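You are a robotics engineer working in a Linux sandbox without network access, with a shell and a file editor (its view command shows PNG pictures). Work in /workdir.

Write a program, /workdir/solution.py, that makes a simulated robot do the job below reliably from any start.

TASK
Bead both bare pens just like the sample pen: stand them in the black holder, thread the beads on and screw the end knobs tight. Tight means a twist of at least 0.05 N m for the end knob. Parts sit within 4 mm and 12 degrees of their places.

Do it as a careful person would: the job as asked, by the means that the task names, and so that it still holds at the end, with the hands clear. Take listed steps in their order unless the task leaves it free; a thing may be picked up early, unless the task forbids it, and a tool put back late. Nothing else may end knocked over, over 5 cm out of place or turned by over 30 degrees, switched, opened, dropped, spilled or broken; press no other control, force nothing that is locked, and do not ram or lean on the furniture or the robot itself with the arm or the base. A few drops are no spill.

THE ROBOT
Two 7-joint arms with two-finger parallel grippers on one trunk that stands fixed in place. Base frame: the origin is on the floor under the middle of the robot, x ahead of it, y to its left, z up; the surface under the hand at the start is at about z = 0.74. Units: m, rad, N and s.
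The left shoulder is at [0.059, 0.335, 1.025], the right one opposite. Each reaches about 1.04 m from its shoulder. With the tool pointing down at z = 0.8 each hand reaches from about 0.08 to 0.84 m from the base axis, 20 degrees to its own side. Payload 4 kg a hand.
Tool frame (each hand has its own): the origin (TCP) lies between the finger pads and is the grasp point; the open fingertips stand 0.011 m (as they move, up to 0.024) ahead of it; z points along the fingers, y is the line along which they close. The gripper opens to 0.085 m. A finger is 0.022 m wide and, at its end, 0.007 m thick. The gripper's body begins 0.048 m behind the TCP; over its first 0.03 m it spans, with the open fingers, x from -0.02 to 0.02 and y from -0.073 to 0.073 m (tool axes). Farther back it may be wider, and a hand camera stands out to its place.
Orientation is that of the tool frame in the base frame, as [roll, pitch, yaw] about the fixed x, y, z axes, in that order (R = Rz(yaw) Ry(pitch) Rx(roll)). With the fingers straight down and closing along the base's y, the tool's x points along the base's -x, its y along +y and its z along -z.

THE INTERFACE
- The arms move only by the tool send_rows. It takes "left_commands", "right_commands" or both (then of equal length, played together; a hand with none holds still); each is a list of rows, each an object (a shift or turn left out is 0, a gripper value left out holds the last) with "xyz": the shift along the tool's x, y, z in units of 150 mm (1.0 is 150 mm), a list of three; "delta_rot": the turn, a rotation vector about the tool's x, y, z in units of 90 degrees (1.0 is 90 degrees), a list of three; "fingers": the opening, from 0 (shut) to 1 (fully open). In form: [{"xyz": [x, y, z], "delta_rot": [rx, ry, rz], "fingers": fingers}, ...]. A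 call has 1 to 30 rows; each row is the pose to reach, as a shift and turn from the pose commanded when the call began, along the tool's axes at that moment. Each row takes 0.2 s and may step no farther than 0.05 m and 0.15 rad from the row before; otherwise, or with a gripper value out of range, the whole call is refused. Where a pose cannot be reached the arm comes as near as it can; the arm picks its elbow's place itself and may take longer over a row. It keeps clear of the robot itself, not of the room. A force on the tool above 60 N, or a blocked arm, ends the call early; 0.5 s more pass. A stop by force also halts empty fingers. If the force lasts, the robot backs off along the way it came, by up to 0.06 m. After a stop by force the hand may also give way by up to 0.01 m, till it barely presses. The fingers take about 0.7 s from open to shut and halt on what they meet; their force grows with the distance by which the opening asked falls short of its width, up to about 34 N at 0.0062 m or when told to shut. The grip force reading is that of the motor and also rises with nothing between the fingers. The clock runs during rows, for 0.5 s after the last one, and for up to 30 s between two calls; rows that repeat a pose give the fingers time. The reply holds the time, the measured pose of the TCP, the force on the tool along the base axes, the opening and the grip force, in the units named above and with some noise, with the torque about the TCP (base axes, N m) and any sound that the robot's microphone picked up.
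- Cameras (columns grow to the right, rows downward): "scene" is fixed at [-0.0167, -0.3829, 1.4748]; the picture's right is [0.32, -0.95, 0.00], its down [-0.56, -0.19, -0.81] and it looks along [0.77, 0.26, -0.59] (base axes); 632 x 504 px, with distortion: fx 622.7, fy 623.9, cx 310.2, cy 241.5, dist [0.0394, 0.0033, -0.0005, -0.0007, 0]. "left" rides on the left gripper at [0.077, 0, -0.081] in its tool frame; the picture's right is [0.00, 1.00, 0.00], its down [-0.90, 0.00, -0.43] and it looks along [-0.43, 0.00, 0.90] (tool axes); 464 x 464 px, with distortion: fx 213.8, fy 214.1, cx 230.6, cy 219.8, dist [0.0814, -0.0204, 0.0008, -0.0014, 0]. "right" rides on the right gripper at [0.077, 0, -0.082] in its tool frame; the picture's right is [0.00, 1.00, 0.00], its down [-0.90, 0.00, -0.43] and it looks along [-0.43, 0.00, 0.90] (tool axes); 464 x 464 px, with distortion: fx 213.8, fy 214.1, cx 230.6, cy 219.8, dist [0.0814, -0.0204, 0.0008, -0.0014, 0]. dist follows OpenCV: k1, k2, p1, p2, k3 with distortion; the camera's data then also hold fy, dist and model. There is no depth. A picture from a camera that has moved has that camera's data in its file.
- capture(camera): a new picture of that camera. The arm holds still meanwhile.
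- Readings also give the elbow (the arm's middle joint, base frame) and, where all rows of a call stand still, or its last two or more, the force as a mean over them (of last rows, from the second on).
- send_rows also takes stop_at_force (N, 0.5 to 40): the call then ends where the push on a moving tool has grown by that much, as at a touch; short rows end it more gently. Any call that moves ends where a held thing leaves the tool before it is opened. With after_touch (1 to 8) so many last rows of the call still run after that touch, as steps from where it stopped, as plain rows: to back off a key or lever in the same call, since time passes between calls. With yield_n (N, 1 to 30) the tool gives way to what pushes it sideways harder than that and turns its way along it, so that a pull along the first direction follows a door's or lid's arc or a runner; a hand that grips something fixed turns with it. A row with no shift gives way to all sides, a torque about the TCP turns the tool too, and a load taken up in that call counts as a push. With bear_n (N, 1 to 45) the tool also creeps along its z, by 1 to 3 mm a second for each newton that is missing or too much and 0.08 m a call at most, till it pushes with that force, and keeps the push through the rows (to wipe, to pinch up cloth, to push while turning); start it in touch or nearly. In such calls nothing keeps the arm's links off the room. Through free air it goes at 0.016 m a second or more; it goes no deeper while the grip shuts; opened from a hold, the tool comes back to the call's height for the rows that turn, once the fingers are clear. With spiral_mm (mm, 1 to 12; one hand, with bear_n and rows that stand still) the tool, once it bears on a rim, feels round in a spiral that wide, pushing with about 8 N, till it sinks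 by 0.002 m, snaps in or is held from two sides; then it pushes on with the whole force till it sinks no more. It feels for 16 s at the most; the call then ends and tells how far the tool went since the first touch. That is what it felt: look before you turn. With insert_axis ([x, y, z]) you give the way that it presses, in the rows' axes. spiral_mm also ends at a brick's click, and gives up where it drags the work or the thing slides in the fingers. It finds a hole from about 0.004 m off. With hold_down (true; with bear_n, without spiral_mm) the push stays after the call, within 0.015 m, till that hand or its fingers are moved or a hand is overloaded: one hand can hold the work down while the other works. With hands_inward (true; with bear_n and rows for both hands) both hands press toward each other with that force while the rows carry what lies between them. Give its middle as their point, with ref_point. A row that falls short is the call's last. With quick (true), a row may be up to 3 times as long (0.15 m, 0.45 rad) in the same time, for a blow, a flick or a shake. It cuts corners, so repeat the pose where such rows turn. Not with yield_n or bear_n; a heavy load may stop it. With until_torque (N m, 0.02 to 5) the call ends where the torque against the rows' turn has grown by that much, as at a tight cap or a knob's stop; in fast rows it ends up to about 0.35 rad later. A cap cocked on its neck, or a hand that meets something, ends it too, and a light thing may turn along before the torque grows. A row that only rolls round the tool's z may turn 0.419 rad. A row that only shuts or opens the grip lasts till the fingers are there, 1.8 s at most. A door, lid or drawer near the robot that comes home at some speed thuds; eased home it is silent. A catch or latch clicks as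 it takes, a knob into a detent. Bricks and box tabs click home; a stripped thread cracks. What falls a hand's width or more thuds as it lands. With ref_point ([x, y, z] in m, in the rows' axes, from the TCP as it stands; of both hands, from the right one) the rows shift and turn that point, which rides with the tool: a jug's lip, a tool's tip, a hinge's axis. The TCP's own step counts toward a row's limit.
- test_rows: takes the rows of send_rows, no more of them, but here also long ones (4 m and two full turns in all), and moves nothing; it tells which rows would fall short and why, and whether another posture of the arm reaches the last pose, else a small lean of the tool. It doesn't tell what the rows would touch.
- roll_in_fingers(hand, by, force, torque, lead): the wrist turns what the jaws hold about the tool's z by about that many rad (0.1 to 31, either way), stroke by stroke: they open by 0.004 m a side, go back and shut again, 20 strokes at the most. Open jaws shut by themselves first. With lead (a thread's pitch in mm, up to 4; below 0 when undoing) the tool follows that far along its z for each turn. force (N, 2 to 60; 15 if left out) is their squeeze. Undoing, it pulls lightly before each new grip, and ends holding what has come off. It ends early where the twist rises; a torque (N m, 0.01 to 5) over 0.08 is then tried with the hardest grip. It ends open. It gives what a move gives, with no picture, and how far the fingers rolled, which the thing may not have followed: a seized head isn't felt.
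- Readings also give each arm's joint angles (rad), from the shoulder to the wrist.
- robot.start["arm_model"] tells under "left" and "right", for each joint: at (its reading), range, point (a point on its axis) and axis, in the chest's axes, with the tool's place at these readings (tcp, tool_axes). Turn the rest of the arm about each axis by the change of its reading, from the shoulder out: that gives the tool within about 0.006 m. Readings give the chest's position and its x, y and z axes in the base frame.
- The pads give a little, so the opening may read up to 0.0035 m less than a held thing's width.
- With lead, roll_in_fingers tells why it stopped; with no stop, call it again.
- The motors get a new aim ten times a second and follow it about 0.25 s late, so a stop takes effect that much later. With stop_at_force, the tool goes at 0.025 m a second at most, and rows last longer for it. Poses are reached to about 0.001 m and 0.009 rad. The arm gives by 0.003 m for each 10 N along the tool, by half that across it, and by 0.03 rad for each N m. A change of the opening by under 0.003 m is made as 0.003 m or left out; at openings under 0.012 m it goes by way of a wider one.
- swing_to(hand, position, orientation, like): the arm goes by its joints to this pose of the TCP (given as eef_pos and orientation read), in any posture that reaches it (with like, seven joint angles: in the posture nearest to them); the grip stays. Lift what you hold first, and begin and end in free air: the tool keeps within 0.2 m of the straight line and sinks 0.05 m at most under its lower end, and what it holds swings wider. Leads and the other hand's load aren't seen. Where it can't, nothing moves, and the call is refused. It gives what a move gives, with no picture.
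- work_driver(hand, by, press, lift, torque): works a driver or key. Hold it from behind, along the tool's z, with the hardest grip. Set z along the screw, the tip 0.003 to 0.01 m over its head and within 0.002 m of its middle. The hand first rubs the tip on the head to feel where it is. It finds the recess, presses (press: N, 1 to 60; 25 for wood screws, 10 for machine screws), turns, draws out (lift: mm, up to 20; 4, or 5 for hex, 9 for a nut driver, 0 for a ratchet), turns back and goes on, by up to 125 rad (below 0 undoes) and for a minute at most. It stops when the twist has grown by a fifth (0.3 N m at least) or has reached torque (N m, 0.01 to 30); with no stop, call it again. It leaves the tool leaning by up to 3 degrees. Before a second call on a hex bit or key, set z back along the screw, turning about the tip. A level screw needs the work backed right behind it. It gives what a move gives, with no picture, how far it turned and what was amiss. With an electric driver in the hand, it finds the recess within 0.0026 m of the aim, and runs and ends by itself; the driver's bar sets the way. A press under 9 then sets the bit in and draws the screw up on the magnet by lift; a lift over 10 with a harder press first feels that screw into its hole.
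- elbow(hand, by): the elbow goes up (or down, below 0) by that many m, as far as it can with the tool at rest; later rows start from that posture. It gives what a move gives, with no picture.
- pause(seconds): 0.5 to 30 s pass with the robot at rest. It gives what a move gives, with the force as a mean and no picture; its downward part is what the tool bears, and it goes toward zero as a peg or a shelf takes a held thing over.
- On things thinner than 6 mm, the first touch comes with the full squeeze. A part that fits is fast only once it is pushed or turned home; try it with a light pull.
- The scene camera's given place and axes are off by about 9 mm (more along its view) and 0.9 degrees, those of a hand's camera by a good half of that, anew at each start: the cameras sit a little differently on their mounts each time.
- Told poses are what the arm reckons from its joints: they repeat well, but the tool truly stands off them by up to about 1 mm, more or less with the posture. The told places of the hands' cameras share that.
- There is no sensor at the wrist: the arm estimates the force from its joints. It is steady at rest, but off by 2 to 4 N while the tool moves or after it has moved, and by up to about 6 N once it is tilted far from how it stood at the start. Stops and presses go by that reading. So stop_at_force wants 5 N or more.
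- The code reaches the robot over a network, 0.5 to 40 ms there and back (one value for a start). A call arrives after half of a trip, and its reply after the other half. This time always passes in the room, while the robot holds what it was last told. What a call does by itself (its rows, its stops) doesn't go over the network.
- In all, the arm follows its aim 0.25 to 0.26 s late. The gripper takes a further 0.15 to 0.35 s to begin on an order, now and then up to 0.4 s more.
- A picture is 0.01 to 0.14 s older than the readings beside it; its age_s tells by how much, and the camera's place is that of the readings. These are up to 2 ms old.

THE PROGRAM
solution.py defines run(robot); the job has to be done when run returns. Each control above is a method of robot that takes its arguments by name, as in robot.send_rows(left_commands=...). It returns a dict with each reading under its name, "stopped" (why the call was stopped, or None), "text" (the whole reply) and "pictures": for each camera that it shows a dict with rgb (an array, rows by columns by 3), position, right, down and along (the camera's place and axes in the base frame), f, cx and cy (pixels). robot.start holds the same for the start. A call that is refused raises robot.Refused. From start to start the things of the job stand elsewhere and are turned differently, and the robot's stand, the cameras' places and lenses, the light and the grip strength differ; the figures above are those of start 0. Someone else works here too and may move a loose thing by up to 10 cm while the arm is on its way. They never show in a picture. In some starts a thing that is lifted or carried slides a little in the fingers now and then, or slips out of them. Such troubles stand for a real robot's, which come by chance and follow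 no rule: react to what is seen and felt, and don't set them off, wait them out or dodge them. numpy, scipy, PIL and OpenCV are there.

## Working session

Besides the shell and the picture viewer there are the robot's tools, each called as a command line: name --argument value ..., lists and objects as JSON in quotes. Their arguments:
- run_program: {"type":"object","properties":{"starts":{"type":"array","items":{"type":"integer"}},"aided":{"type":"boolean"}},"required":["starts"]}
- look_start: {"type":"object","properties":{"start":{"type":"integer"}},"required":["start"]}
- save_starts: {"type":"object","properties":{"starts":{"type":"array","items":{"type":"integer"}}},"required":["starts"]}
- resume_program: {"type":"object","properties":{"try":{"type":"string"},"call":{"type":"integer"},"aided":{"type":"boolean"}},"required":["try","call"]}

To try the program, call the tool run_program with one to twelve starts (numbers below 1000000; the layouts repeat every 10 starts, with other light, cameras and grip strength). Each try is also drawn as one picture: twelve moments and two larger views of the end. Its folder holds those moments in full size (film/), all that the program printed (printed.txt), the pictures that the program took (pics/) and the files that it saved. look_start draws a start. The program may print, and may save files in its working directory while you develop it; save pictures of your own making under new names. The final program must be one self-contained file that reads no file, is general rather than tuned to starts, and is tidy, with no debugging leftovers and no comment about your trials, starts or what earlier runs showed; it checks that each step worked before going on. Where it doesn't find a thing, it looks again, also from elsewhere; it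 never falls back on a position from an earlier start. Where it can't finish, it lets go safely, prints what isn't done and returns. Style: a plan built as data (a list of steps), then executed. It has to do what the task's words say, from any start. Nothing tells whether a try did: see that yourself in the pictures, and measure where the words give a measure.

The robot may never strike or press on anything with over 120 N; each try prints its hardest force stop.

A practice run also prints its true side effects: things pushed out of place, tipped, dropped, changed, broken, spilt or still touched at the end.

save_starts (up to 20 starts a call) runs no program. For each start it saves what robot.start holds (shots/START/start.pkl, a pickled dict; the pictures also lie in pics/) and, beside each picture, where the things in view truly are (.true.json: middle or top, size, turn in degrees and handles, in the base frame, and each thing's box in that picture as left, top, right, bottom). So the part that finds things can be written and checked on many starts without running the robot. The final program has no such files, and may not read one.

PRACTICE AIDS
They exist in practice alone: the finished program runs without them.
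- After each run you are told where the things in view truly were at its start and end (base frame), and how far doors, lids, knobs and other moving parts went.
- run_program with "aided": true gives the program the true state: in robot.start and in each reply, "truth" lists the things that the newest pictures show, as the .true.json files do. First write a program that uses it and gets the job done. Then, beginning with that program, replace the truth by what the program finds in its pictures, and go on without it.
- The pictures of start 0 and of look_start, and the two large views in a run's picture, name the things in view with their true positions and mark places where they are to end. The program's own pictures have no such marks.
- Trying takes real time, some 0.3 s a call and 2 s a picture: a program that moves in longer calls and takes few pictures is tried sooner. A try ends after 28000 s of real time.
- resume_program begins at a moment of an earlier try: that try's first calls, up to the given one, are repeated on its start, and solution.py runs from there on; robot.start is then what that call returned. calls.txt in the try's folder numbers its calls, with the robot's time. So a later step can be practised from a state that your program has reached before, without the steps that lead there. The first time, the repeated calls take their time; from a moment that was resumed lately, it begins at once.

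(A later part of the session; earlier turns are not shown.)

```bash
cd /workdir && sed -n 1,450p src/e_job.py
```

```text
# ---------------------------------------------------------------- the job

WORK_TILT = 39  # At this tilt a hand's camera stands straight over what the fingertips hold.
HOVER = 0.035
BARREL_HOLD, BARREL_APPROACH, HANDS_APART = 0.059, 0.04, 45
LOOSE_KNOB = 5.5 * MM  # How far a knob's middle stands over the rod's end before it is screwed on.
FEWEST_TURNS, MOST_TURNS = 5.5, 11
PARKED = (0.50, 0.40, 1.01)
# Camera places for the left hand (x, y, height over the board, azimuth, tilt); the right mirrors them.
CALIBRATION = [(-0.07, 0.17, 0.29, -130, 0), (-0.06, 0.22, 0.24, -70, 15)]
SURVEY = [(-0.12, 0.33, 0.20, 0, 5), (-0.12, 0.19, 0.20, 0, 5), (-0.12, 0.05, 0.20, 0, 5), (-0.11, 0.14, 0.21, 0, 35),
          (-0.01, 0.04, 0.21, -15, 30), (-0.03, 0.15, 0.23, 25, 15), (0.0, 0.32, 0.20, 0, 25)]
WIDER_SURVEY = [(0.10, 0.06, 0.25, -15, 40), (0.10, 0.22, 0.25, 0, 40), (0.09, 0.38, 0.21, 0, 35),
                (-0.02, 0.44, 0.20, 0, 20), (-0.13, 0.44, 0.20, 0, 5)]
SPARE_PLACES = [(x, s * y) for s in (1, -1) for x in (-0.0665, -0.0095) for y in (0.1545, 0.2035)] + [(-0.0665, -0.025)]


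@dataclass
class Pen:
    """A pen that is to stand in one socket of the holder, and what it carries."""
    standing: bool = False
    tight: bool = False
    turned: float = 0
    stack: list = field(default_factory=list)
    lean: np.ndarray = field(default_factory=lambda: np.zeros(3))


@dataclass(eq=False)
class Grasp:
    arm: Arm
    axes: np.ndarray
    point: np.ndarray
    opening: float

    def at(self, place, axes=None):
        return pose_with(self.point, place, self.axes if axes is None else axes)


def grip_point(tilt, depth):
    """The point between the pads that lies this far over their lowest corner."""
    s, c = np.sin(np.radians(tilt)), np.cos(np.radians(tilt))
    x = -np.clip(tilt / 20, -1, 1) * max(PAD_HALF - depth / (abs(s) + c), 0)
    return np.array([x, 0, fingertip(0.02) - (depth - PAD_HALF * abs(s) - x * s) / c])


def cheapest(options, further_cost):
    """Of (cost, option) pairs, the one whose cost is least once the further cost is added."""
    best = (np.inf, None)
    for cost, option in sorted(options, key=lambda pair: pair[0]):
        if cost >= best[0]:
            break
        best = min(best, (cost + further_cost(option), option), key=lambda pair: pair[0])
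    return best


def is_upright(kind, axis):
    return axis[2] > (0.85 if kind in SPACERS else 0.96)


def degrees_between(a, b):
    return float(np.degrees(np.arccos(np.clip(np.dot(unit(a), unit(b)), -1, 1))))


def azimuth_of(axes):
    return bearing(axes[:, 1]) + 90


class Job:
    def __init__(self, robot):
        self.link = Link(robot)
        self.arms = [Arm(self.link, "left", 1), Arm(self.link, "right", -1)]
        self.board = self.sockets = None
        self.order, self.parts, self.lying_pens = [], [], []
        self.pens = [Pen(), Pen()]
        self.false_alarms, self.bad_grasps = [], []
        self.stale = self.holder_drawn = self.holder_lost = False

    # ------------------------------------------------------------ what is known of the room

    def floors(self):
        return ([post((0, 0), 9, TABLE_Z), self.board.prism(BOARD, BOARD_Z)]
                + [self.board.prism(plate, PLATE_Z) for plate in DARK_PLATES])

    def things(self, without=()):
        """Everything that stands on the floors, as upright prisms."""
        board, sample = self.board, self.board.to_base([*SAMPLE, 0])
        prisms = [board.prism(cradle, CRADLE_Z) for cradle in CRADLES] + [board.prism(SIGN, SIGN_Z)]
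        prisms += [post(sample, 0.014, SIGN_Z), post(sample, 0.011, SAMPLE_COLLAR_Z + 0.085)]
        for peg in peg_tops(board):
            prisms += [post(peg, PEG_RADIUS, PEG_Z), post(peg, 2 * MM, PIN_Z)]
        for part in self.parts:
            if not any(part is other for other in without):
                prisms.append(post(part.centre, part.kind.radius, part.centre[2] + part.kind.height / 2))
        for pen in self.lying_pens:
            if not any(pen is other for other in without):
                frame = Frame(pen.tip, bearing(pen.axis))
                prisms += [frame.prism((0, PEN_COLLAR, -PEN_RADIUS, PEN_RADIUS), pen.point(0.045)[2] + PEN_RADIUS),
                           frame.prism((PEN_COLLAR, PEN_LENGTH, -2 * MM, 2 * MM), pen.point(0.115)[2] + 3 * MM)]
        if self.sockets is not None:
            frame = Frame(self.sockets.mean(0), bearing(self.sockets[1] - self.sockets[0]))
            outline = (-HOLDER_HALF[0], HOLDER_HALF[0], -HOLDER_HALF[1], HOLDER_HALF[1])
            prisms.append(frame.prism(outline, self.sockets[:, 2].max() - SOCKET_HEIGHT + HOLDER_PLATE))
            for n, (socket, pen) in enumerate(zip(self.sockets, self.pens)):
                if not any(other == ("socket", n) for other in without if isinstance(other, tuple)):
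                    prisms.append(post(socket, SOCKET_RADIUS, socket[2]))
                if pen.standing and not any(pen is other for other in without):
                    prisms += [post(socket, 0.011, self.stack_top(n)[2] + 4 * MM),
                               post(socket, 0.1 if self.holder_lost else 5 * MM, self.rod_tip(n)[2])]
        return prisms

    def on_pen(self, n, distance):
        """The point of a standing pen's axis at this distance from its writing tip."""
        share = (distance - SOCKET_DEPTH / 2) / (PEN_LENGTH - SOCKET_DEPTH / 2)
        return self.sockets[n] + (distance - SOCKET_DEPTH) * UP + share * self.pens[n].lean

    def rod_tip(self, n):
        return self.on_pen(n, PEN_LENGTH)

    def stack_length(self, n):
        return PEN_COLLAR + sum(kind.height for kind in self.pens[n].stack)

    def stack_top(self, n):
        return self.on_pen(n, self.stack_length(n))

    def crowding(self, pose, width, wanted, without=(), floor=TABLE_Z):
        """A cost that grows as the hand has less room than wanted, and is endless where it would touch."""
        floors = self.floors()
        things = self.things(without) + [prism for prism in floors if prism[-1] > floor + MM]
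        pads, body = (placed(cloud, pose) for cloud in hand_points(round(width, 3)))
        room = min(clearance(pads, things), clearance(body, things + floors) - 4 * MM)
        if min(room, clearance(pads, floors)) < 0.6 * MM:
            return np.inf
        return 3 * max(1 - room / wanted, 0) ** 2

    # ------------------------------------------------------------ getting about and looking

    def other(self, arm):
        return self.arms[arm is self.arms[0]]

    def go(self, arm, pose, width=None, alone=True):
        if alone:
            self.park(self.other(arm))
        arm.travel(pose, self.floors() + self.things(), width)

    def park(self, arm):
        place = np.array(PARKED) * [1, arm.side, 1] + [0, self.board.origin[1], 0]
        if length(arm.pose[0] - place) > 0.02:
            arm.travel((place, attitude(0, 15)), self.floors() + self.things())

    def nearer_arm(self, point):
        return self.arms[int(point[1] < 0)]

    def tour(self, arm, stations):
        views = []
        for x, y, height, azimuth, tilt in stations:
            camera = self.board.to_base([x, y * arm.side, BOARD_Z + height])
            poses = [(abs(lean) / 20 + rise / 0.03, pose_with(CAMERA, camera + rise * UP, attitude(azimuth * arm.side, tilt + lean)))
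                     for lean in (0, -5, 5, -10, 10, -20, 20) for rise in (0, 0.03, 0.07, 0.11)]
            _, pose = cheapest(poses, lambda p: arm.strain(p) + 3 * self.crowding(p, FULL_OPENING, 0.025))
            if pose is not None:
                self.go(arm, pose, FULL_OPENING, alone=False)
                views.append(arm.look())
        self.park(arm)
        return views

    def look_from(self, arm, target, offset):
        """A view of target with the camera at that offset from it, or None where the hand cannot go."""
        options, now = [], arm.pose[1]
        for azimuth, tilt, farther in itertools.product(range(-120, 121, 15), range(-20, 81, 10), (1, 1.25, 1.6)):
            axes = attitude(azimuth, tilt)
            x, y, z = -offset @ axes
            down, aside = np.degrees(np.arctan2([-x, y], [z, np.hypot(x, z)]))
            if -8 < down < 30 and abs(aside) < 28:
                cost = length(rotvec(now.T @ axes)) / 2 + 4 * (farther - 1) + (abs(aside) + abs(down - 20)) / 80
                options.append((cost, pose_with(CAMERA, target + farther * offset, axes)))
        _, pose = cheapest(options, lambda p: arm.strain(p) + 2 * self.crowding(p, FULL_OPENING, 0.015))
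        if pose is None:
            return None
        self.go(arm, pose, FULL_OPENING)
        return arm.look()

    def look_round(self, arm, target, sides, distance):
        """Views of target from several sides, each an (azimuth from the arm's side, elevation)."""
        toward_arm = bearing(SHOULDER * [1, arm.side, 1] - target)
        offsets = [distance * slanting(toward_arm + a, e) for a, e in sides]
        views = [view for view in (self.look_from(arm, target, offset) for offset in offsets) if view is not None]
        if len(views) < min(2, len(sides)):
            raise Trouble("there is no room to look from")
        return views

    def look_past_load(self, arm, view, targets, count, without=()):
        """Slanting views of targets by shifting the hand, without turning it; view shows where the hand hides things."""
        position, axes = view.pose
        things, options = self.things(), []
        for azimuth, elevation in itertools.product(range(0, 360, 20), (60, 50, 38)):
            for distance in (0.113, 0.14, 0.18, 0.22, 0.26, 0.3):
                camera = targets[0] + distance * slanting(azimuth, elevation)
                pose = pose_with(CAMERA, camera, axes)
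                around = np.vstack([view.ring(target, 0.013, UP, 8)[0] for target in targets]) + position - pose[0]
                if (view.sees(around).all() and clearance(placed(arm.load, pose), things + self.floors()) > 15 * MM
                        and clearance(np.linspace(camera, targets[-1], 20)[:-4], self.things(without)) > 4 * MM):
                    cost = distance / 0.05 + abs(elevation - 50) / 40 + self.crowding(pose, arm.width, 0.015)
                    cost += arm.strain(pose) if cost < np.inf else 0
                    if cost < np.inf:
                        options.append((cost, azimuth, pose))
                        break

        def spread(chosen):
            normals = heading(np.array([azimuth for _, azimuth, _ in chosen], float))[:, :2]
            least_gap = min((abs(wrapped(a[1] - b[1])) for a, b in itertools.combinations(chosen, 2)), default=180)
            return sum(cost for cost, _, _ in chosen) + 2 / (np.linalg.eigvalsh(normals.T @ normals)[0] + 0.01) + 30 / (least_gap + 1)

        options = {azimuth: (cost, azimuth, pose) for cost, azimuth, pose in sorted(options, key=lambda option: -option[0])}
        if len(options) < count:
            raise Trouble("there is no room to look from")
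        chosen = min(itertools.combinations(options.values(), count), key=spread)
        views = []
        for _, _, pose in sorted(chosen, key=lambda option: (option[1] - azimuth_of(axes)) % 360):
            self.go(arm, pose)
            views.append(arm.look())
        return views

    # ------------------------------------------------------------ taking stock

    def get_bearings(self):
        """Finds the board, calibrates both cameras on it and takes stock."""
        first = [arm.look() for arm in self.arms]
        self.board, fit = find_board(first)
        for x, y in ((0.55, 0.2), (0.65, 0.25)):
            if fit > 0.45:
                break
            for arm in self.arms:
                arm.travel((np.array([x, y * arm.side, 1.02]), attitude(0, 20)), [post((0, 0), 9, TABLE_Z)], FULL_OPENING)
            first = [arm.look() for arm in self.arms]
            self.board, fit = find_board(first)
        if fit <= 0.45:
            self.board = None
            raise Trouble("the board is not in view")
        for arm in self.arms:
            arm.wall = self.board.origin[1] + WALL_ROOM
        self.park(self.arms[1])
        views = [[view] + self.tour(arm, CALIBRATION + SURVEY) for arm, view in zip(self.arms, first)]
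        self.board, mounts = calibrate(views, self.board)
        for arm, mount, group in zip(self.arms, mounts, views):
            arm.mount, arm.white = mount, arm.white + white_balance(group, self.board)
            for view in group:
                view.white = arm.white
        self.take_stock(views[0][1:] + views[1][1:])

    def survey(self, wider=False):
        for arm in self.arms:
            self.park(arm)
        self.take_stock([view for arm in self.arms for view in self.tour(arm, SURVEY + WIDER_SURVEY * wider)])

    def take_stock(self, views):
        self.note_sockets(find_sockets(views, self.board))
        self.lying_pens = find_lying_pens(views, self.board)
        used = [kind for pen in self.pens for kind in pen.stack]
        wanted = {kind: len(self.pens) - used.count(kind) for kind in (PURPLE, TEAL, GOLD, SILVER, PEARL, KNOB)}
        self.parts = sort_parts(views, self.board, wanted, self.false_alarms, self.sockets, self.lying_pens)
        self.stale = False

    def note_sockets(self, sockets):
        """Takes over newly measured sockets, keeping which is which."""
        if sockets is None:
            return
        if self.sockets is not None and length(sockets - self.sockets).sum() > length(sockets[::-1] - self.sockets).sum():
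            sockets = sockets[::-1].copy()
        overhang = self.board.to_local(sockets.mean(0))
        if inside(overhang, BOARD) or not inside(overhang, BOARD, 0.075):
            sockets[:, 2] = (BOARD_Z if inside(overhang, BOARD) else TABLE_Z) + SOCKET_HEIGHT
        self.sockets, self.holder_lost = sockets, False

    def read_sample(self):
        collar = self.board.to_base([*SAMPLE, SAMPLE_COLLAR_Z])
        self.order = read_order(self.look_round(self.arms[1], collar + 0.032 * UP, [(-20, 35), (15, 35)], 0.16), collar)
        print("The sample reads, from the collar up:", ", ".join(kind.name for kind in self.order))

    def examine_holder(self):
        if self.sockets is None:
            self.survey(wider=True)
        if self.sockets is None:
            raise Trouble("the holder is not in view")
        middle = self.sockets.mean(0)
        views = self.look_round(self.nearer_arm(middle), middle, [(-60, 60), (0, 65), (60, 60)], 0.19)
        sockets = find_sockets(views, self.board)
        if sockets is None:
            self.sockets = None
            raise Trouble("the holder is no longer where it was")
        self.note_sockets(sockets)

    # ------------------------------------------------------------ the holder and the pens

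    def overhang(self):
        """How the holder should shift so that neither socket stands beyond the board's edge."""
        local = self.board.to_local(self.sockets)
        if not inside(local.mean(0), BOARD, 0.03):
            return np.zeros(3)
        low, high = np.array(BOARD[0::2]) + 8 * MM, np.array(BOARD[1::2]) - 8 * MM
        shift = np.maximum(low - local[:, :2].min(0), 0) + np.minimum(high - local[:, :2].max(0), 0)
        return turn("z", self.board.yaw) @ np.r_[shift, 0]

    def steady_holder(self):
        """A holder that hangs over the board's edge would rock: it is drawn a little way onto the board."""
        self.examine_holder()
        shift = self.overhang()
        if length(shift) < 6 * MM or self.holder_drawn:
            return
        shift *= min(1, 0.038 / length(shift))
        n = int(np.argmax(self.sockets @ shift))
        along = unit(self.sockets[1 - n] - self.sockets[n])
        levelling = rotation(np.cross(along, unit(along * [1, 1, 0])))
        place = self.sockets[n] - 0.012 * UP
        goal = at_height(place + shift, BOARD_Z + SOCKET_HEIGHT - 0.012)
        options = [(abs(wrapped(azimuth - bearing(along))) / 60, Grasp(arm, attitude(azimuth, 45), np.array([0, 0, 0.012]), 0.04))
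                   for arm in self.arms for azimuth in range(-90, 91, 10)]
        _, grasp = cheapest(options, lambda g: sum(
            g.arm.strain(g.at(p)) + self.crowding(g.at(p), g.opening, 8 * MM, [("socket", n)]) for p in (place, goal)))
        if grasp is None:
            raise Trouble("the holder cannot be grasped")
        arm = grasp.arm
        self.go(arm, raised(grasp.at(place), HOVER), grasp.opening)
        self.close_in(grasp, place, 2 * SOCKET_RADIUS)
        self.holder_drawn = True
        high = max(place[2], goal[2]) + 2 * MM
        axes = levelling @ grasp.axes
        arm.move(grasp.at(at_height(place, high), axes), 3 * MM, grasp.point)
        arm.feel(grasp.at(at_height(goal, high), axes), force=15)
        arm.feel(grasp.at(at_height(placed(grasp.point, arm.pose), goal[2]), axes), 2 * MM)
        self.let_go(arm, grasp.opening)
        self.sockets = self.sockets + shift
        self.examine_holder()

    def close_in(self, grasp, place, size):
        """Sinks from the hover onto a thing of this size and shuts the fingers on it."""
        arm, pose = grasp.arm, grasp.at(place)
        self.bad_grasps.append((place, grasp))
        arm.move(raised(pose, 0.02))
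        arm.settle(raised(pose, 0.02), grasp.point, 0.5 * MM)
        if arm.feel(pose) and arm.pose[0][2] > pose[0][2] + 1.5 * MM:
            self.stale = True
            raise Trouble("a finger met something on its way down")
        arm.settle(pose, grasp.point, 0.7 * MM)
        if not size - 3.5 * MM < arm.grip(0) < size + 1.5 * MM:
            self.stale = True
            width = arm.width
            arm.grip(grasp.opening)
            raise Trouble(f"the fingers shut to {width / MM:.1f} mm on what should be {size / MM:.1f} mm")
        self.bad_grasps.pop()

    def let_go(self, arm, opening, rise=HOVER):
        arm.release(opening)
        arm.move(raised(arm.pose, rise), 0.015)

    def check_hold(self, arm, size):
        if arm.width < size - 3.5 * MM:
            self.stale, arm.put_back = True, None
            raise Trouble("the thing has slipped out of the fingers")

    def wariness(self, place, grasp):
        """A cost for a grasp that is like one that has failed there."""
        return sum(2 * (other.arm is grasp.arm) * np.exp(-(length(rotvec(other.axes.T @ grasp.axes)) / 0.4) ** 2)
                   for spot, other in self.bad_grasps if length(spot - place) < 0.01)

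    def level_pen(self, pen):
        """A measured pen that lies on its cradles or flat on a floor gets the exact height of those."""
        middle = pen.point(0.045)
        z = min((CRADLE_Z - 2 * MM, ground(self.board, middle) + PEN_RADIUS), key=lambda z: abs(middle[2] - z))
        if abs(middle[2] - z) > (8 if z > PIN_Z else 4.5) * MM or abs(pen.axis[2]) > 0.1:
            return pen
        axis = unit(pen.axis * [1, 1, 0])
        return PenPose(at_height(middle, z) - 0.045 * axis, axis)

    def plan_pen(self, pen, n):
        """A grasp for a lying pen, how far from its tip, and the tool's axes that stand it in socket n."""
        upright = lru_cache(None)(lambda arm, tilt, distance, point: cheapest(
            [(arm.strain(pose_with(point, self.sockets[n] + distance * UP, axes)), axes)
             for axes in (attitude(azimuth, tilt) for azimuth in range(-180, 180, 15))],
            lambda axes: self.crowding(pose_with(point, self.sockets[n] + (distance - 0.034) * UP, axes), 0.028, 0.012, [("socket", n), pen])))
        pitch = np.degrees(np.arcsin(pen.axis[2]))
        options = []
        for arm, way, tilt, distance in itertools.product(self.arms, (1, -1), range(-40, 61, 10), (0.053, 0.06, 0.068)):
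            standing = tilt + way * (90 - pitch)
            place = pen.point(distance)
            depth = min(0.014, place[2] - ground(self.board, place) - 1.5 * MM)
            grasp = Grasp(arm, attitude(bearing(way * pen.axis), tilt), grip_point(tilt, depth), 0.026)
            if -50 <= standing <= 95:
                cost = abs(tilt + 30) / 60 + (distance - 0.053) / 0.02 + arm.strain(grasp.at(place), raised(grasp.at(place), 0.05))
                options.append((cost + self.wariness(place, grasp), (grasp, distance, standing)))

        def further_cost(option):
            grasp, distance, standing = option
            place = pen.point(distance)
            cost = self.crowding(grasp.at(place), grasp.opening, 4 * MM, [pen], ground(self.board, place))
            return cost if cost == np.inf else cost + upright(grasp.arm, standing, distance, tuple(grasp.point))[0]

        _, option = cheapest(options, further_cost)
        if option is None:
            raise Trouble("the pen cannot be grasped where it lies")
        grasp, distance, standing = option
        return grasp, distance, upright(grasp.arm, standing, distance, tuple(grasp.point))[1]

    def pick_pen(self, n):
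        """Takes a lying pen; gives its grasp, how it lies in the tool's axes, and the axes that stand it up."""
        if not self.lying_pens:
            self.survey(wider=True)
        if not self.lying_pens or self.sockets is None:
            raise Trouble("no bare pen is in view" if self.sockets is not None else "the holder is not in view")
        pen = self.lying_pens[0] = self.level_pen(self.lying_pens[0])
        grasp, distance, axes = self.plan_pen(pen, n)
        arm = grasp.arm
        self.go(arm, raised(grasp.at(pen.point(distance)), 0.045), grasp.opening)
        seen, fit = refit_lying_pen([arm.look()], pen, in_height=False)
        aside = (seen.point(distance) - pen.point(distance)) @ grasp.axes[:, 1]
        note("pen hover", arm.name, fit, (seen.point(distance) - pen.point(distance)) / MM, degrees_between(seen.axis, pen.axis))
        if fit < 0.6 or degrees_between(seen.axis, pen.axis) > 5 or length(seen.tip - pen.tip) > 12 * MM:
            self.stale = True
            raise Trouble("the pen is no longer where it was")
        pen.tip = pen.tip + aside * grasp.axes[:, 1]
        self.close_in(grasp, pen.point(distance), 2 * PEN_RADIUS)
        self.lying_pens.pop(0)
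        self.stale, picked = True, arm.pose
        held = PenPose((pen.tip - picked[0]) @ picked[1], pen.axis @ picked[1])
        arm.load = held.point(np.linspace(0, PEN_LENGTH, 16))
        arm.put_back = lambda: self.set_down(arm, picked, 2 * PEN_RADIUS)
        arm.move(raised(picked, 0.03), 0.01)
        return grasp, held, axes

    def sight_socket(self, arm, n):
        """Sees the empty socket n past the held pen and corrects the holder's place."""
        views = self.look_past_load(arm, arm.look(), [self.sockets[n]], 1, [("socket", n)])
        mouth, fit = climb(lambda c: socket_fit(views, c), self.sockets[n], 6 * MM, MM)
        note("socket", fit, (mouth - self.sockets[n]) / MM)
        if fit < 0.1:
            self.holder_lost = True
            raise Trouble("the holder is no longer where it was")
        self.sockets[n] = mouth

    def pen_in_hand(self, arm, held):
        """How the pen is now seen to lie in the tool's axes."""
        self.check_hold(arm, 2 * PEN_RADIUS)
        view = arm.look()
        position, axes = view.pose
        seen, fit = refit_held_pen(view, PenPose(placed(held.tip, view.pose), axes @ held.axis))
        note("pen held", fit, ((seen.tip - position) @ axes - held.tip) / MM, degrees_between(seen.axis @ axes, held.axis))
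        return PenPose((seen.tip - position) @ axes, unit(seen.axis @ axes * [1, 0, 1])) if fit > 1.2 else held

    def stand_pen(self, n):
        grasp, held, axes = self.pick_pen(n)
```

```bash
cd /workdir && sed -n 451,900p src/e_job.py && cat src/f_plan.py
```

```text
        arm, azimuth = grasp.arm, azimuth_of(axes)

        def upright_over(place):
            return pose_with(held.tip, place, attitude(azimuth, np.degrees(np.arctan2(held.axis[0], -held.axis[2]))))

        self.go(arm, upright_over(self.sockets[n] + 0.03 * UP))
        self.check_hold(arm, 2 * PEN_RADIUS)
        self.sight_socket(arm, n)
        self.go(arm, upright_over(self.sockets[n] + 0.025 * UP))
        for aside in [np.zeros(3)] + [3 * MM * heading(azimuth + a) for a in (180.0, 0.0, 90.0, 270.0)]:
            held = self.pen_in_hand(arm, held)
            over = upright_over(self.sockets[n] + aside + 0.01 * UP)
            arm.move(over, 0.01, held.tip, rest=1)
            self.pens[n].standing = True
            touched = arm.feel(raised(over, -0.01 - 0.034), force=12)
            depth = self.sockets[n][2] - placed(held.tip, arm.pose)[2]
            note("pen in", touched, depth, arm.reading("ft_force"))
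            if depth > PEN_CONE + 3 * MM:
                arm.release(2 * PEN_RADIUS + 3 * MM)
                self.let_go(arm, grasp.opening, 0.12)
                self.stale = False
                return
            arm.move(raised(over, 0.01), 0.01)
            self.pens[n].standing = False
        raise Trouble("the pen does not go into its socket")

    def plan_approach(self, arm, n, ends):
        """The cost of coming down pen n to one of these distances from its tip, the first if it can be; the tool's axes and that end."""
        point = grip_point(WORK_TILT, 7 * MM)
        options = [(rank + arm.strain(*(pose_with(point, self.on_pen(n, d), axes) for d in (end, PEN_LENGTH + 0.03))), (axes, end))
                   for rank, end in enumerate(ends) for axes in (attitude(azimuth, WORK_TILT) for azimuth in range(-120, 121, 10))]
        return cheapest(options, lambda o: self.crowding(pose_with(point, self.on_pen(n, o[1]), o[0]), 0.026, 0.02, [self.pens[n]]))

    def look_at_pen(self, n, point, count):
        """Slanting views of a point on pen n, by the hand that is nearest to it."""
        approaches = {arm: self.plan_approach(arm, n, [PEN_LENGTH]) for arm in self.arms}
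        arm = min(self.arms, key=lambda arm: length(arm.pose[0] - point) + approaches[arm][0] / 50)
        if approaches[arm][1] is None:
            raise Trouble("the holder is out of reach")
        axes = arm.pose[1]
        if abs(degrees_between(axes[:, 2], -UP) - WORK_TILT) > 2 or length(arm.pose[0] - self.rod_tip(n)) > 0.1:
            axes = approaches[arm][1][0]
        self.go(arm, pose_with(grip_point(WORK_TILT, 7 * MM), self.rod_tip(n) + 0.04 * UP, axes))
        return self.look_past_load(arm, arm.look(), [point], count, [self.pens[n]])

    def pen_stands(self, n):
        pen = self.pens[n]
        if pen.standing:
            pen.standing = self.measure_rod(n, self.look_at_pen(n, self.on_pen(n, 0.135), 2)) > 0.2
            self.stale |= not pen.standing
        return pen.standing

    # ------------------------------------------------------------ loose parts

    def find(self, kind):
        for wider in (None, False, True):
            if wider is not None:
                self.survey(wider)
            found = [part for part in self.parts if part.kind is kind]
            if found:
                return max(found, key=lambda part: part.score)
        self.false_alarms, self.stale = [], True
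        raise Trouble(f"no {kind.name} is in view")

    def grasps(self, part, attitudes):
        """(cost, grasp) for a part, for both arms and these (azimuth, tilt) pairs; crowding is not counted."""
        room_below = part.centre[2] - part.floor - 1.2 * MM
        for arm, (azimuth, tilt) in itertools.product(self.arms, attitudes):
            axes, depth = attitude(azimuth, tilt), min(7 * MM, room_below)
            pose = pose_with(grip_point(tilt, depth), part.centre, axes)
            strain = arm.strain(pose, raised(pose, HOVER)) + max(-arm.side * part.centre[1] - 0.1, 0) / 0.05
            for (less, slack, cost) in ((0, 8, 0), (0, 5, 0.5), (2, 8, 1.0), (2, 5, 1.5)) if strain < np.inf else ():
                grasp = Grasp(arm, axes, grip_point(tilt, depth - less * MM), 2 * part.kind.radius + slack * MM)
                yield strain + cost + self.wariness(part.centre, grasp), grasp

    def grasp_crowding(self, part, grasp):
        return self.crowding(grasp.at(part.centre), grasp.opening, 4 * MM, [part], part.floor)

    def plan_threading(self, arm, n, kind):
        """A part is brought down to its seat or, where the hand has no room for that, let go higher up the rod."""
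        seat, highest = self.stack_length(n) + kind.height / 2 + 4 * MM, PEN_LENGTH - 4 * MM
        return self.plan_approach(arm, n, np.linspace(seat, highest, 3) if seat < highest else [seat])

    def lift(self, part, grasp):
        self.close_in(grasp, part.centre, 2 * part.kind.radius)
        self.parts = [other for other in self.parts if other is not part]
        self.stale = True
        arm, picked = grasp.arm, grasp.arm.pose
        arm.load = (part.centre - arm.pose[0]) @ arm.pose[1] + part.kind.radius * directions(45)
        arm.put_back = lambda: self.set_down(arm, picked, 2 * part.kind.radius)
        arm.move(raised(picked, 0.03), 0.015)
        self.check_hold(arm, 2 * part.kind.radius)

    def hover_over(self, part, grasp):
        """Brings the open fingers over a part and sees it from there."""
        self.go(grasp.arm, raised(grasp.at(part.centre), HOVER), grasp.opening)
        view = grasp.arm.look()
        centre, fit = climb(lambda c: outline_fit(view, part.kind, c), part.centre, 4.5 * MM, 0.75 * MM)
        note("hover", part.kind.name, fit, (centre - part.centre) / MM)
        if not is_there(view, self.board, part.kind, centre):
            self.give_up(part)
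        part.centre = centre
        return view

    def give_up(self, part):
        self.false_alarms.append((part.kind, part.centre))
        self.stale = True
        raise Trouble(f"the {part.kind.name} is no longer where it was")

    def examine(self, part):
        """Looks at a part from above and all round to see which way its hole runs."""
        sides = [(0, 88), (0, 48), (90, 48), (180, 55), (-90, 48)]
        views = self.look_round(self.nearer_arm(part.centre), part.centre, sides, 0.125)
        centre, fit = peak_in_space(lambda c: roundness(views, c, max(part.kind.radius, KNOB.radius)), part.centre, 3 * MM, [part.centre[2]])
        note("examine", fit, (centre - part.centre) / MM)
        if fit < 0.1:
            self.give_up(part)
        part.centre = centre
        part.axis = part_axis(views, part)
        note("examined", part.kind.name, part.axis)

    def rehandle(self, part):
        """Sets a part down on a spare place, upright or as near to that as one move allows."""
        axis = part.axis
        lying = abs(axis[2]) < 0.9
        azimuths = [bearing(axis) + a + b for a in (0, 180) for b in (0, -12, 12)] if lying else range(0, 360, 15)
        options = []
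        for cost, grasp in self.grasps(part, itertools.product(azimuths, range(-45, 66, 10))):
            held = axis @ grasp.axes
            for tilt in range(-45, 66, 5):
                upright = (attitude(0, tilt) @ held)[2]
                off = np.degrees(np.arccos(np.clip(upright if part.kind is KNOB else abs(upright), -1, 1)))
                drop = max(-np.min((hand_points(0.018)[0] - grasp.point) @ attitude(0, tilt)[2]) - part.kind.height / 2 + MM, 0)
                options.append((cost + min(off / 5, 6 + off / 15) + drop / 0.005, (grasp, tilt, drop, held)))
        crowding = lru_cache(None)(lambda grasp: self.grasp_crowding(part, grasp))

        def further_cost(option):
            cost = crowding(option[0])
            return cost if cost == np.inf else cost + self.spare_place(part, *option)[0]

        _, option = cheapest(options, further_cost)
        if option is None:
            raise Trouble(f"the {part.kind.name} cannot be grasped where it lies")
        grasp = option[0]
        note("rehandle", grasp.arm.name, azimuth_of(grasp.axes), np.degrees(np.arcsin(grasp.axes[2, 0])), option[1:])
        self.hover_over(part, grasp)
        self.lift(part, grasp)
        self.set_aside(part, *option)

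    def spare_place(self, part, grasp, tilt, drop, held):
        options, things = [], self.things([part])
        for spot in SPARE_PLACES:
            place = self.board.to_base([*spot, PLATE_Z + part.kind.height / 2])
            if clearance(at_height(place, PLATE_Z)[None], things) < 0.022 or grasp.arm.side * place[1] < -0.12:
                continue
            toward_arm = bearing(SHOULDER * [1, grasp.arm.side, 1] - place)
            for azimuth in range(-180, 180, 30):
                axes = attitude(azimuth, tilt)
                top = axes @ held
                facing = length(top[:2]) * abs(wrapped(bearing(top) - toward_arm)) / 60
                options.append((facing + abs(wrapped(azimuth - toward_arm - 180)) / 200, (place, grasp.at(place + drop * UP, axes))))
        return cheapest(options, lambda o: grasp.arm.strain(o[1], raised(o[1], HOVER))
                        + self.crowding(o[1], grasp.opening, 8 * MM, [part], PLATE_Z))

    def set_down(self, arm, pose, size):
        self.go(arm, raised(pose, 0.022))
        self.check_hold(arm, size)
        arm.feel(pose, 4 * MM)
        arm.release(size + 4 * MM)
        self.let_go(arm, size + 8 * MM)

    def set_aside(self, part, grasp, tilt, drop, held):
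        _, option = self.spare_place(part, grasp, tilt, drop, held)
        if option is None:
            raise Trouble(f"there is no free place for the {part.kind.name}")
        self.set_down(grasp.arm, option[1], 2 * part.kind.radius)
        self.parts.append(Part(part.kind, option[0], part.score + 1))
        self.stale = False

    def fetch(self, kind, n):
        """Takes an upright part of this kind into a hand; gives its grasp, the axes for threading it and where to let go."""
        for _ in range(6):
            part = self.find(kind)
            if kind is KNOB and part.axis is None:
                self.examine(part)
            if part.axis is not None and not is_upright(kind, part.axis):
                self.rehandle(part)
                continue
            threading = {arm: self.plan_threading(arm, n, kind) for arm in self.arms}
            if min(cost for cost, _ in threading.values()) == np.inf:
                raise Trouble("the holder is out of reach")
            options = [(cost + threading[grasp.arm][0], grasp)
                       for cost, grasp in self.grasps(part, [(azimuth, WORK_TILT) for azimuth in range(-180, 180, 8)])]
            cost, grasp = cheapest(options, lambda g: self.grasp_crowding(part, g))
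            if grasp is None:
                self.examine(part)
                self.rehandle(part)
                continue
            note("grasp", kind.name, grasp.arm.name, round(azimuth_of(grasp.axes)), round(cost, 2), grasp.opening)
            view = self.hover_over(part, grasp)
            if kind is not KNOB and part.axis is None:
                axis, fit = hole_axis([view], kind, [part.centre], lowest=40)
                note("hole", axis, fit)
                if fit < 0.15 or not is_upright(kind, axis):
                    self.examine(part)
                    continue
            self.lift(part, grasp)
            return (grasp, *threading[grasp.arm][1])
        raise Trouble(f"the {kind.name} does not stay upright")

    # ------------------------------------------------------------ threading

    def measure_rod(self, n, views):
        free = PEN_LENGTH - self.stack_length(n)
        upright = self.sockets[n] + (PEN_LENGTH - SOCKET_DEPTH) * UP
        tip, fit = climb(lambda tips: rod_fit(views, tips, self.sockets[n], free), upright, 7 * MM, 0.5 * MM)
        note("rod", n, free, round(fit, 2), (tip - upright) / MM)
        self.pens[n].lean = tip - upright
        return fit

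    def bring_over_rod(self, n, kind, grasp, axes, offset):
        """Measures the held part and the rod with one camera and brings the one just over the other.

        The offset is ahead and to the left, in mm. Gives the part's middle in tool axes and the
        pose in which part and rod meet.
        """
        arm = grasp.arm
        self.go(arm, grasp.at(self.rod_tip(n) + 0.035 * UP, axes))
        self.check_hold(arm, 2 * kind.radius)
        views = self.look_past_load(arm, arm.look(), [self.rod_tip(n), self.rod_tip(n) - 0.02 * UP], 3, [self.pens[n]])
        if self.measure_rod(n, views) < 0.25:
            self.stale = self.holder_lost = True
            raise Trouble("the pen is no longer where it was")
        mouth = self.rod_tip(n) + kind.height / 2 * UP
        self.go(arm, grasp.at(mouth + 0.022 * UP, axes))
        self.check_hold(arm, 2 * kind.radius)
        views.append(arm.look())
        shifts = (np.median([finger_midline(view) for view in views]) * axes[:, 1]
                  + np.arange(-50, 51)[:, None] * 0.1 * MM * heading(azimuth_of(axes)))
        fits = np.mean([upright_fit(view, kind, placed(grasp.point, view.pose) + shifts) for view in views], 0)
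        note("held", round(float(fits.max()), 2), turn("z", -azimuth_of(axes)) @ shifts[np.argmax(fits)] / MM)
        held = grasp.point + shifts[np.argmax(fits)] @ axes
        entry = pose_with(held, mouth + turn("z", azimuth_of(axes)) @ np.r_[offset, 0] * MM, axes)
        arm.move(raised(entry, 5 * MM), 0.01)
        arm.settle(raised(entry, 5 * MM), held)
        self.check_hold(arm, 2 * kind.radius)
        return held, entry

    def thread(self, n, place):
        kind, pen = self.order[place], self.pens[n]
        grasp, axes, end = self.fetch(kind, n)
        arm = grasp.arm
        for offset in ((0, 0), (0, 0), (1.3, 0), (-1.3, 0)):
            held, entry = self.bring_over_rod(n, kind, grasp, axes, offset)
            seat = pose_with(held, self.on_pen(n, end), axes)
            pen.stack.append(kind)
            touched = arm.feel(raised(entry, -8 * MM), 2.5 * MM, 6)
            note("entry", touched, (placed(held, arm.pose) - self.rod_tip(n)) / MM, arm.reading("ft_force"))
            if not touched:
                arm.put_back = None
                if seat[0][2] < arm.pose[0][2] - 2 * MM:
                    arm.feel(seat)
                note("seat", (placed(held, arm.pose) - self.stack_top(n)) / MM, arm.reading("ft_force"))
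                self.let_go(arm, 2 * kind.radius + 8 * MM, entry[0][2] + 0.03 - arm.pose[0][2])
                self.stale = False
                return
            arm.move(raised(entry, 0.02), 0.01)
            pen.stack.pop()
        raise Trouble(f"the {kind.name} does not go onto the rod")

    def carries(self, n, count):
        """Whether pen n is seen to carry this many parts."""
        stack = self.pens[n].stack
        if len(stack) == count:
            kind = stack[-1]
            centre = self.rod_tip(n) + LOOSE_KNOB * UP if kind is KNOB else self.stack_top(n) - kind.height / 2 * UP
            if not any(sits_on_pen(self.look_at_pen(n, centre, views), kind, centre) for views in (2, 3)):
                stack.pop()
                self.stale = True
        return len(stack) >= count

    # ------------------------------------------------------------ the end knobs

    def put_on_knob(self, n):
        """The knob's foot is first felt on the rod's end; where it then sinks lower, the rod is in its hole."""
        grasp, axes, _ = self.fetch(KNOB, n)
        arm, heights = grasp.arm, []
        for offset in ((0, 4.2), (0, 0), (0, 0), (1.3, 0), (-1.3, 0)):
            held, entry = self.bring_over_rod(n, KNOB, grasp, axes, offset)
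            arm.feel(raised(entry, -7 * MM), MM, 6)
            heights.append((placed(held, arm.pose) - self.rod_tip(n))[2])
            note("knob", offset, (placed(held, arm.pose) - self.rod_tip(n)) / MM, arm.reading("ft_force"))
            if 1.6 * MM < max(heights) - heights[-1] and heights[-1] > 2.5 * MM:
                self.pens[n].stack.append(KNOB)
                self.pens[n].turned = 0
                self.let_go(arm, 2 * KNOB.radius + 8 * MM)
                self.stale = False
                return
            arm.move(raised(entry, 0.01), 0.01)
        raise Trouble("the end knob does not go onto the rod")

    def plan_screwing(self, n):
        """A grasp that holds pen n by its barrel, and the azimuths between which the other hand turns its knob."""
        barrel, knob, pen = self.on_pen(n, BARREL_HOLD), self.rod_tip(n) + 3 * MM * UP, self.pens[n]
        azimuths, options = np.arange(-120, 121, 5), []
        for holder in self.arms:
            turner = self.other(holder)
            poses = [pose_with(grip_point(WORK_TILT, 6.5 * MM), knob, attitude(azimuth, WORK_TILT)) for azimuth in azimuths]
            costs = np.array([turner.strain(pose, raised(pose, HOVER)) for pose in poses])
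            costs += [cost if cost == np.inf else self.crowding(pose, 0.026, 0.015, [pen]) for cost, pose in zip(costs, poses)]
            for azimuth in azimuths[::2]:
                grasp = Grasp(holder, attitude(azimuth, 72), np.array([0, 0, 0.014]), 0.032)
                apart = np.where(holder.side * (azimuths - azimuth) >= HANDS_APART, costs, np.inf)
                cost, stroke = min((apart[i:i + steps + 1].max() + 36 / steps, (azimuths[i + steps], azimuths[i]))
                                   for steps in range(6, 19) for i in range(len(azimuths) - steps))
                options.append((cost + holder.strain(grasp.at(barrel)), (grasp, stroke)))

        def further_cost(option):
            grasp = option[0]
            back = barrel - BARREL_APPROACH * heading(azimuth_of(grasp.axes))
            return grasp.arm.strain(grasp.at(back)) / 4 + max(self.crowding(grasp.at(p), grasp.opening, 8 * MM, [pen, ("socket", n)]) for p in (barrel, back))

        _, option = cheapest(options, further_cost)
        if option is None:
            raise Trouble("there is no room for both hands at the pen")
        return option

    def screw_tight(self, n):
        """One hand holds the barrel while the other turns the knob, till the whole pen is forced round."""
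        if KNOB not in self.pens[n].stack:
            self.put_on_knob(n)
        hold, stroke = self.plan_screwing(n)
        holder, turner = hold.arm, self.other(hold.arm)
        note("screw", holder.name, azimuth_of(hold.axes), stroke)
        barrel, ahead = self.on_pen(n, BARREL_HOLD), heading(azimuth_of(hold.axes))
        back = hold.at(barrel - BARREL_APPROACH * ahead)
        self.park(holder)
        self.go(holder, back, hold.opening)
        view, points = holder.look(), np.linspace(-0.015, 0.012, 10)[:, None] * UP
        shifts = np.arange(-6, 6.1, 0.25)[:, None] * MM * hold.axes[:, 1]
        fits = shaft_edges(view, barrel + shifts[:, None] + points, UP, PEN_RADIUS).mean(1)
        note("barrel", fits.max(), shifts[np.argmax(fits)] / MM)
        if fits.max() < 0.15:
            self.stale = self.holder_lost = True
            raise Trouble("the pen is no longer where it was")
        try:
            if holder.feel(hold.at(barrel + shifts[np.argmax(fits)])):
                raise Trouble("a finger met something on its way to the barrel")
            holder.grip(0)
            self.check_hold(holder, 2 * PEN_RADIUS)
            self.turn_knob(n, turner, stroke)
        finally:
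            if length(turner.pose[0] - self.rod_tip(n)) < 0.05:
                self.let_go(turner, 0.026, 0.06)
            self.park(turner)
            holder.release(hold.opening)
            holder.move(back, 0.015)
            self.park(holder)

    def turn_knob(self, n, arm, stroke):
        point, knob = grip_point(WORK_TILT, 6.5 * MM), self.rod_tip(n) + 3 * MM * UP
        pen, holder, (first, last) = self.pens[n], self.other(arm), stroke
        hand = [post(p, 0.01, p[2] + 0.01) for p in placed(hand_points(0.012)[1][::5], holder.pose)]
        middle = attitude((first + last) / 2, WORK_TILT)
        arm.travel(pose_with(point, knob + 0.025 * UP, middle), self.floors() + self.things() + hand, 0.025)
        view = arm.look()
        centre, fit = climb(lambda c: upright_fit(view, KNOB, c), self.rod_tip(n) + LOOSE_KNOB * UP, 4.5 * MM, 0.75 * MM)
        note("knob on pen", fit, (centre - knob) / MM)
        knob = at_height(centre, knob[2])
        arm.feel(pose_with(point, knob, middle))

        def arc(start, end, step):
            return [pose_with(point, knob, attitude(a, WORK_TILT)) for a in np.linspace(start, end, int(abs(end - start) / step) + 2)[1:]]

        rhinestones = [self.on_pen(n, PEN_COLLAR + sum(k.height for k in self.order[:i]) + kind.height / 2)
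                       for i, kind in enumerate(self.order) if kind in (PURPLE, TEAL)]
        before, at, forced = None, (first + last) / 2, 0
        for count in range(int(MOST_TURNS * 360 / (first - last))):
            start = first - 7 * (count % 2)
            way_back = arc(at, start, 7)
            arm.send([arm.pose] + way_back + way_back[-1:] * 2, [0.025] * (len(way_back) + 2) + [0.0])
            if arm.width < 2 * KNOB.radius - 3.5 * MM:
                pen.stack.pop()
                self.stale = True
                raise Trouble("the knob is not between the fingers")
            arm.send(arc(start, last, 7))
            at, view = last, holder.look()
            pen.turned += (start - last) / 360
            likeness = np.mean([pattern_likeness(before or view, view, bead) for bead in rhinestones])
            note("stroke", float(pen.turned), float(likeness), arm.width, holder.width)
            before, forced = view, forced + 1 if likeness < 0.72 and pen.turned > FEWEST_TURNS else 0
            if forced == 2:
                pen.tight = True
                return
        raise Trouble("the knob does not tighten")

    def is_tight(self, n):
        return self.pens[n].tight

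    def inspect(self):
        """A last look at both pens, after which the hands go clear."""
        for n in range(len(self.pens)):
            collar = self.on_pen(n, PEN_COLLAR)
            aside = wrapped(bearing(self.sockets[1 - n] - collar) - bearing(SHOULDER * [1, self.nearer_arm(collar).side, 1] - collar))
            sides = sorted(range(-75, 76, 25), key=lambda a: abs(a) / 90 - abs(np.sin(np.radians(a - aside))))[:2]
            views = self.look_round(self.nearer_arm(collar), collar + 0.04 * UP, [(a, 35) for a in sides], 0.16)
            if read_order(views, collar) != self.order:
                raise Trouble(f"pen {n + 1} does not look like the sample")
        for arm in self.arms:
            self.park(arm)

    # ------------------------------------------------------------ after a trouble

    def clear_hands(self):
        """Puts back whatever is held and takes both hands away."""
        for arm in self.arms:
            if arm.put_back is None or arm.width < 5 * MM:
                arm.release(max(arm.width, 0.026))
            if arm.pose[0][2] < 0.95:
                arm.move(raised(arm.pose, 0.03), 0.01)
            if arm.put_back is not None:
                arm.put_back()
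        for arm in self.arms if self.board is not None else ():
            self.park(arm)

    def abandon(self):
        """Clears the hands; what cannot be put back is lowered till it touches and let go there."""
        try:
            self.clear_hands()
        except Trouble:
            for arm in self.arms:
                if arm.put_back is not None:
                    arm.feel((at_height(arm.pose[0], TABLE_Z), arm.pose[1]))
                    self.let_go(arm, 0.03, 0.1)

    def recover(self):
        self.clear_hands()
        if self.stale:
            self.survey()


# ---------------------------------------------------------------- the plan

TRIES = 5


@dataclass(frozen=True)
class Step:
    """An action of the job, and a check that it has worked; an action without one checks itself."""
    title: str
    action: tuple
    check: tuple = None


def make_plan():
    pens, places = range(2), range(len(BEADS + SPACERS))
    return ([Step("find the board and the parts", (Job.get_bearings,)),
             Step("read the sample pen", (Job.read_sample,)),
             Step("see that the holder stands firm", (Job.steady_holder,))]
            + [Step(f"stand pen {n + 1} in the holder", (Job.stand_pen, n), (Job.pen_stands, n)) for n in pens]
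            + [Step(f"thread part {place + 1} onto pen {n + 1}", (Job.thread, n, place), (Job.carries, n, place + 1))
               for n in pens for place in places]
            + [step for n in pens for step in (
                Step(f"put the end knob on pen {n + 1}", (Job.put_on_knob, n), (Job.carries, n, len(places) + 1)),
                Step(f"screw the end knob of pen {n + 1} tight", (Job.screw_tight, n), (Job.is_tight, n)))]
            + [Step("look both pens over", (Job.inspect,))])


def carry_out(job, step):
    """Does a step, and again after a trouble; tells whether it is done."""
    def call(method, *arguments):
        return method(job, *arguments)

    for attempt in range(TRIES):
        try:
            if attempt:
                job.recover()
                if step.check and call(*step.check):
                    return True
            call(*step.action)
            if step.check is None or call(*step.check):
                return True
            print(f"{step.title}: the check shows that it has not worked")
        except Trouble as trouble:
            print(f"{step.title}: {trouble}")
            note("TROUBLE", trouble, traceback.format_exc())
    return False


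def run(robot):
    job, plan = Job(robot), make_plan()
    for index, step in enumerate(plan):
        note("STEP", step.title)
        if not carry_out(job, step):
            try:
                job.abandon()
            except Trouble as trouble:
                print(f"The hands could not be cleared: {trouble}")
            print("Not done:", "; ".join(rest.title for rest in plan[index:]))
            return
    print("Both pens stand in the holder, beaded like the sample, with their end knobs tight.")
```

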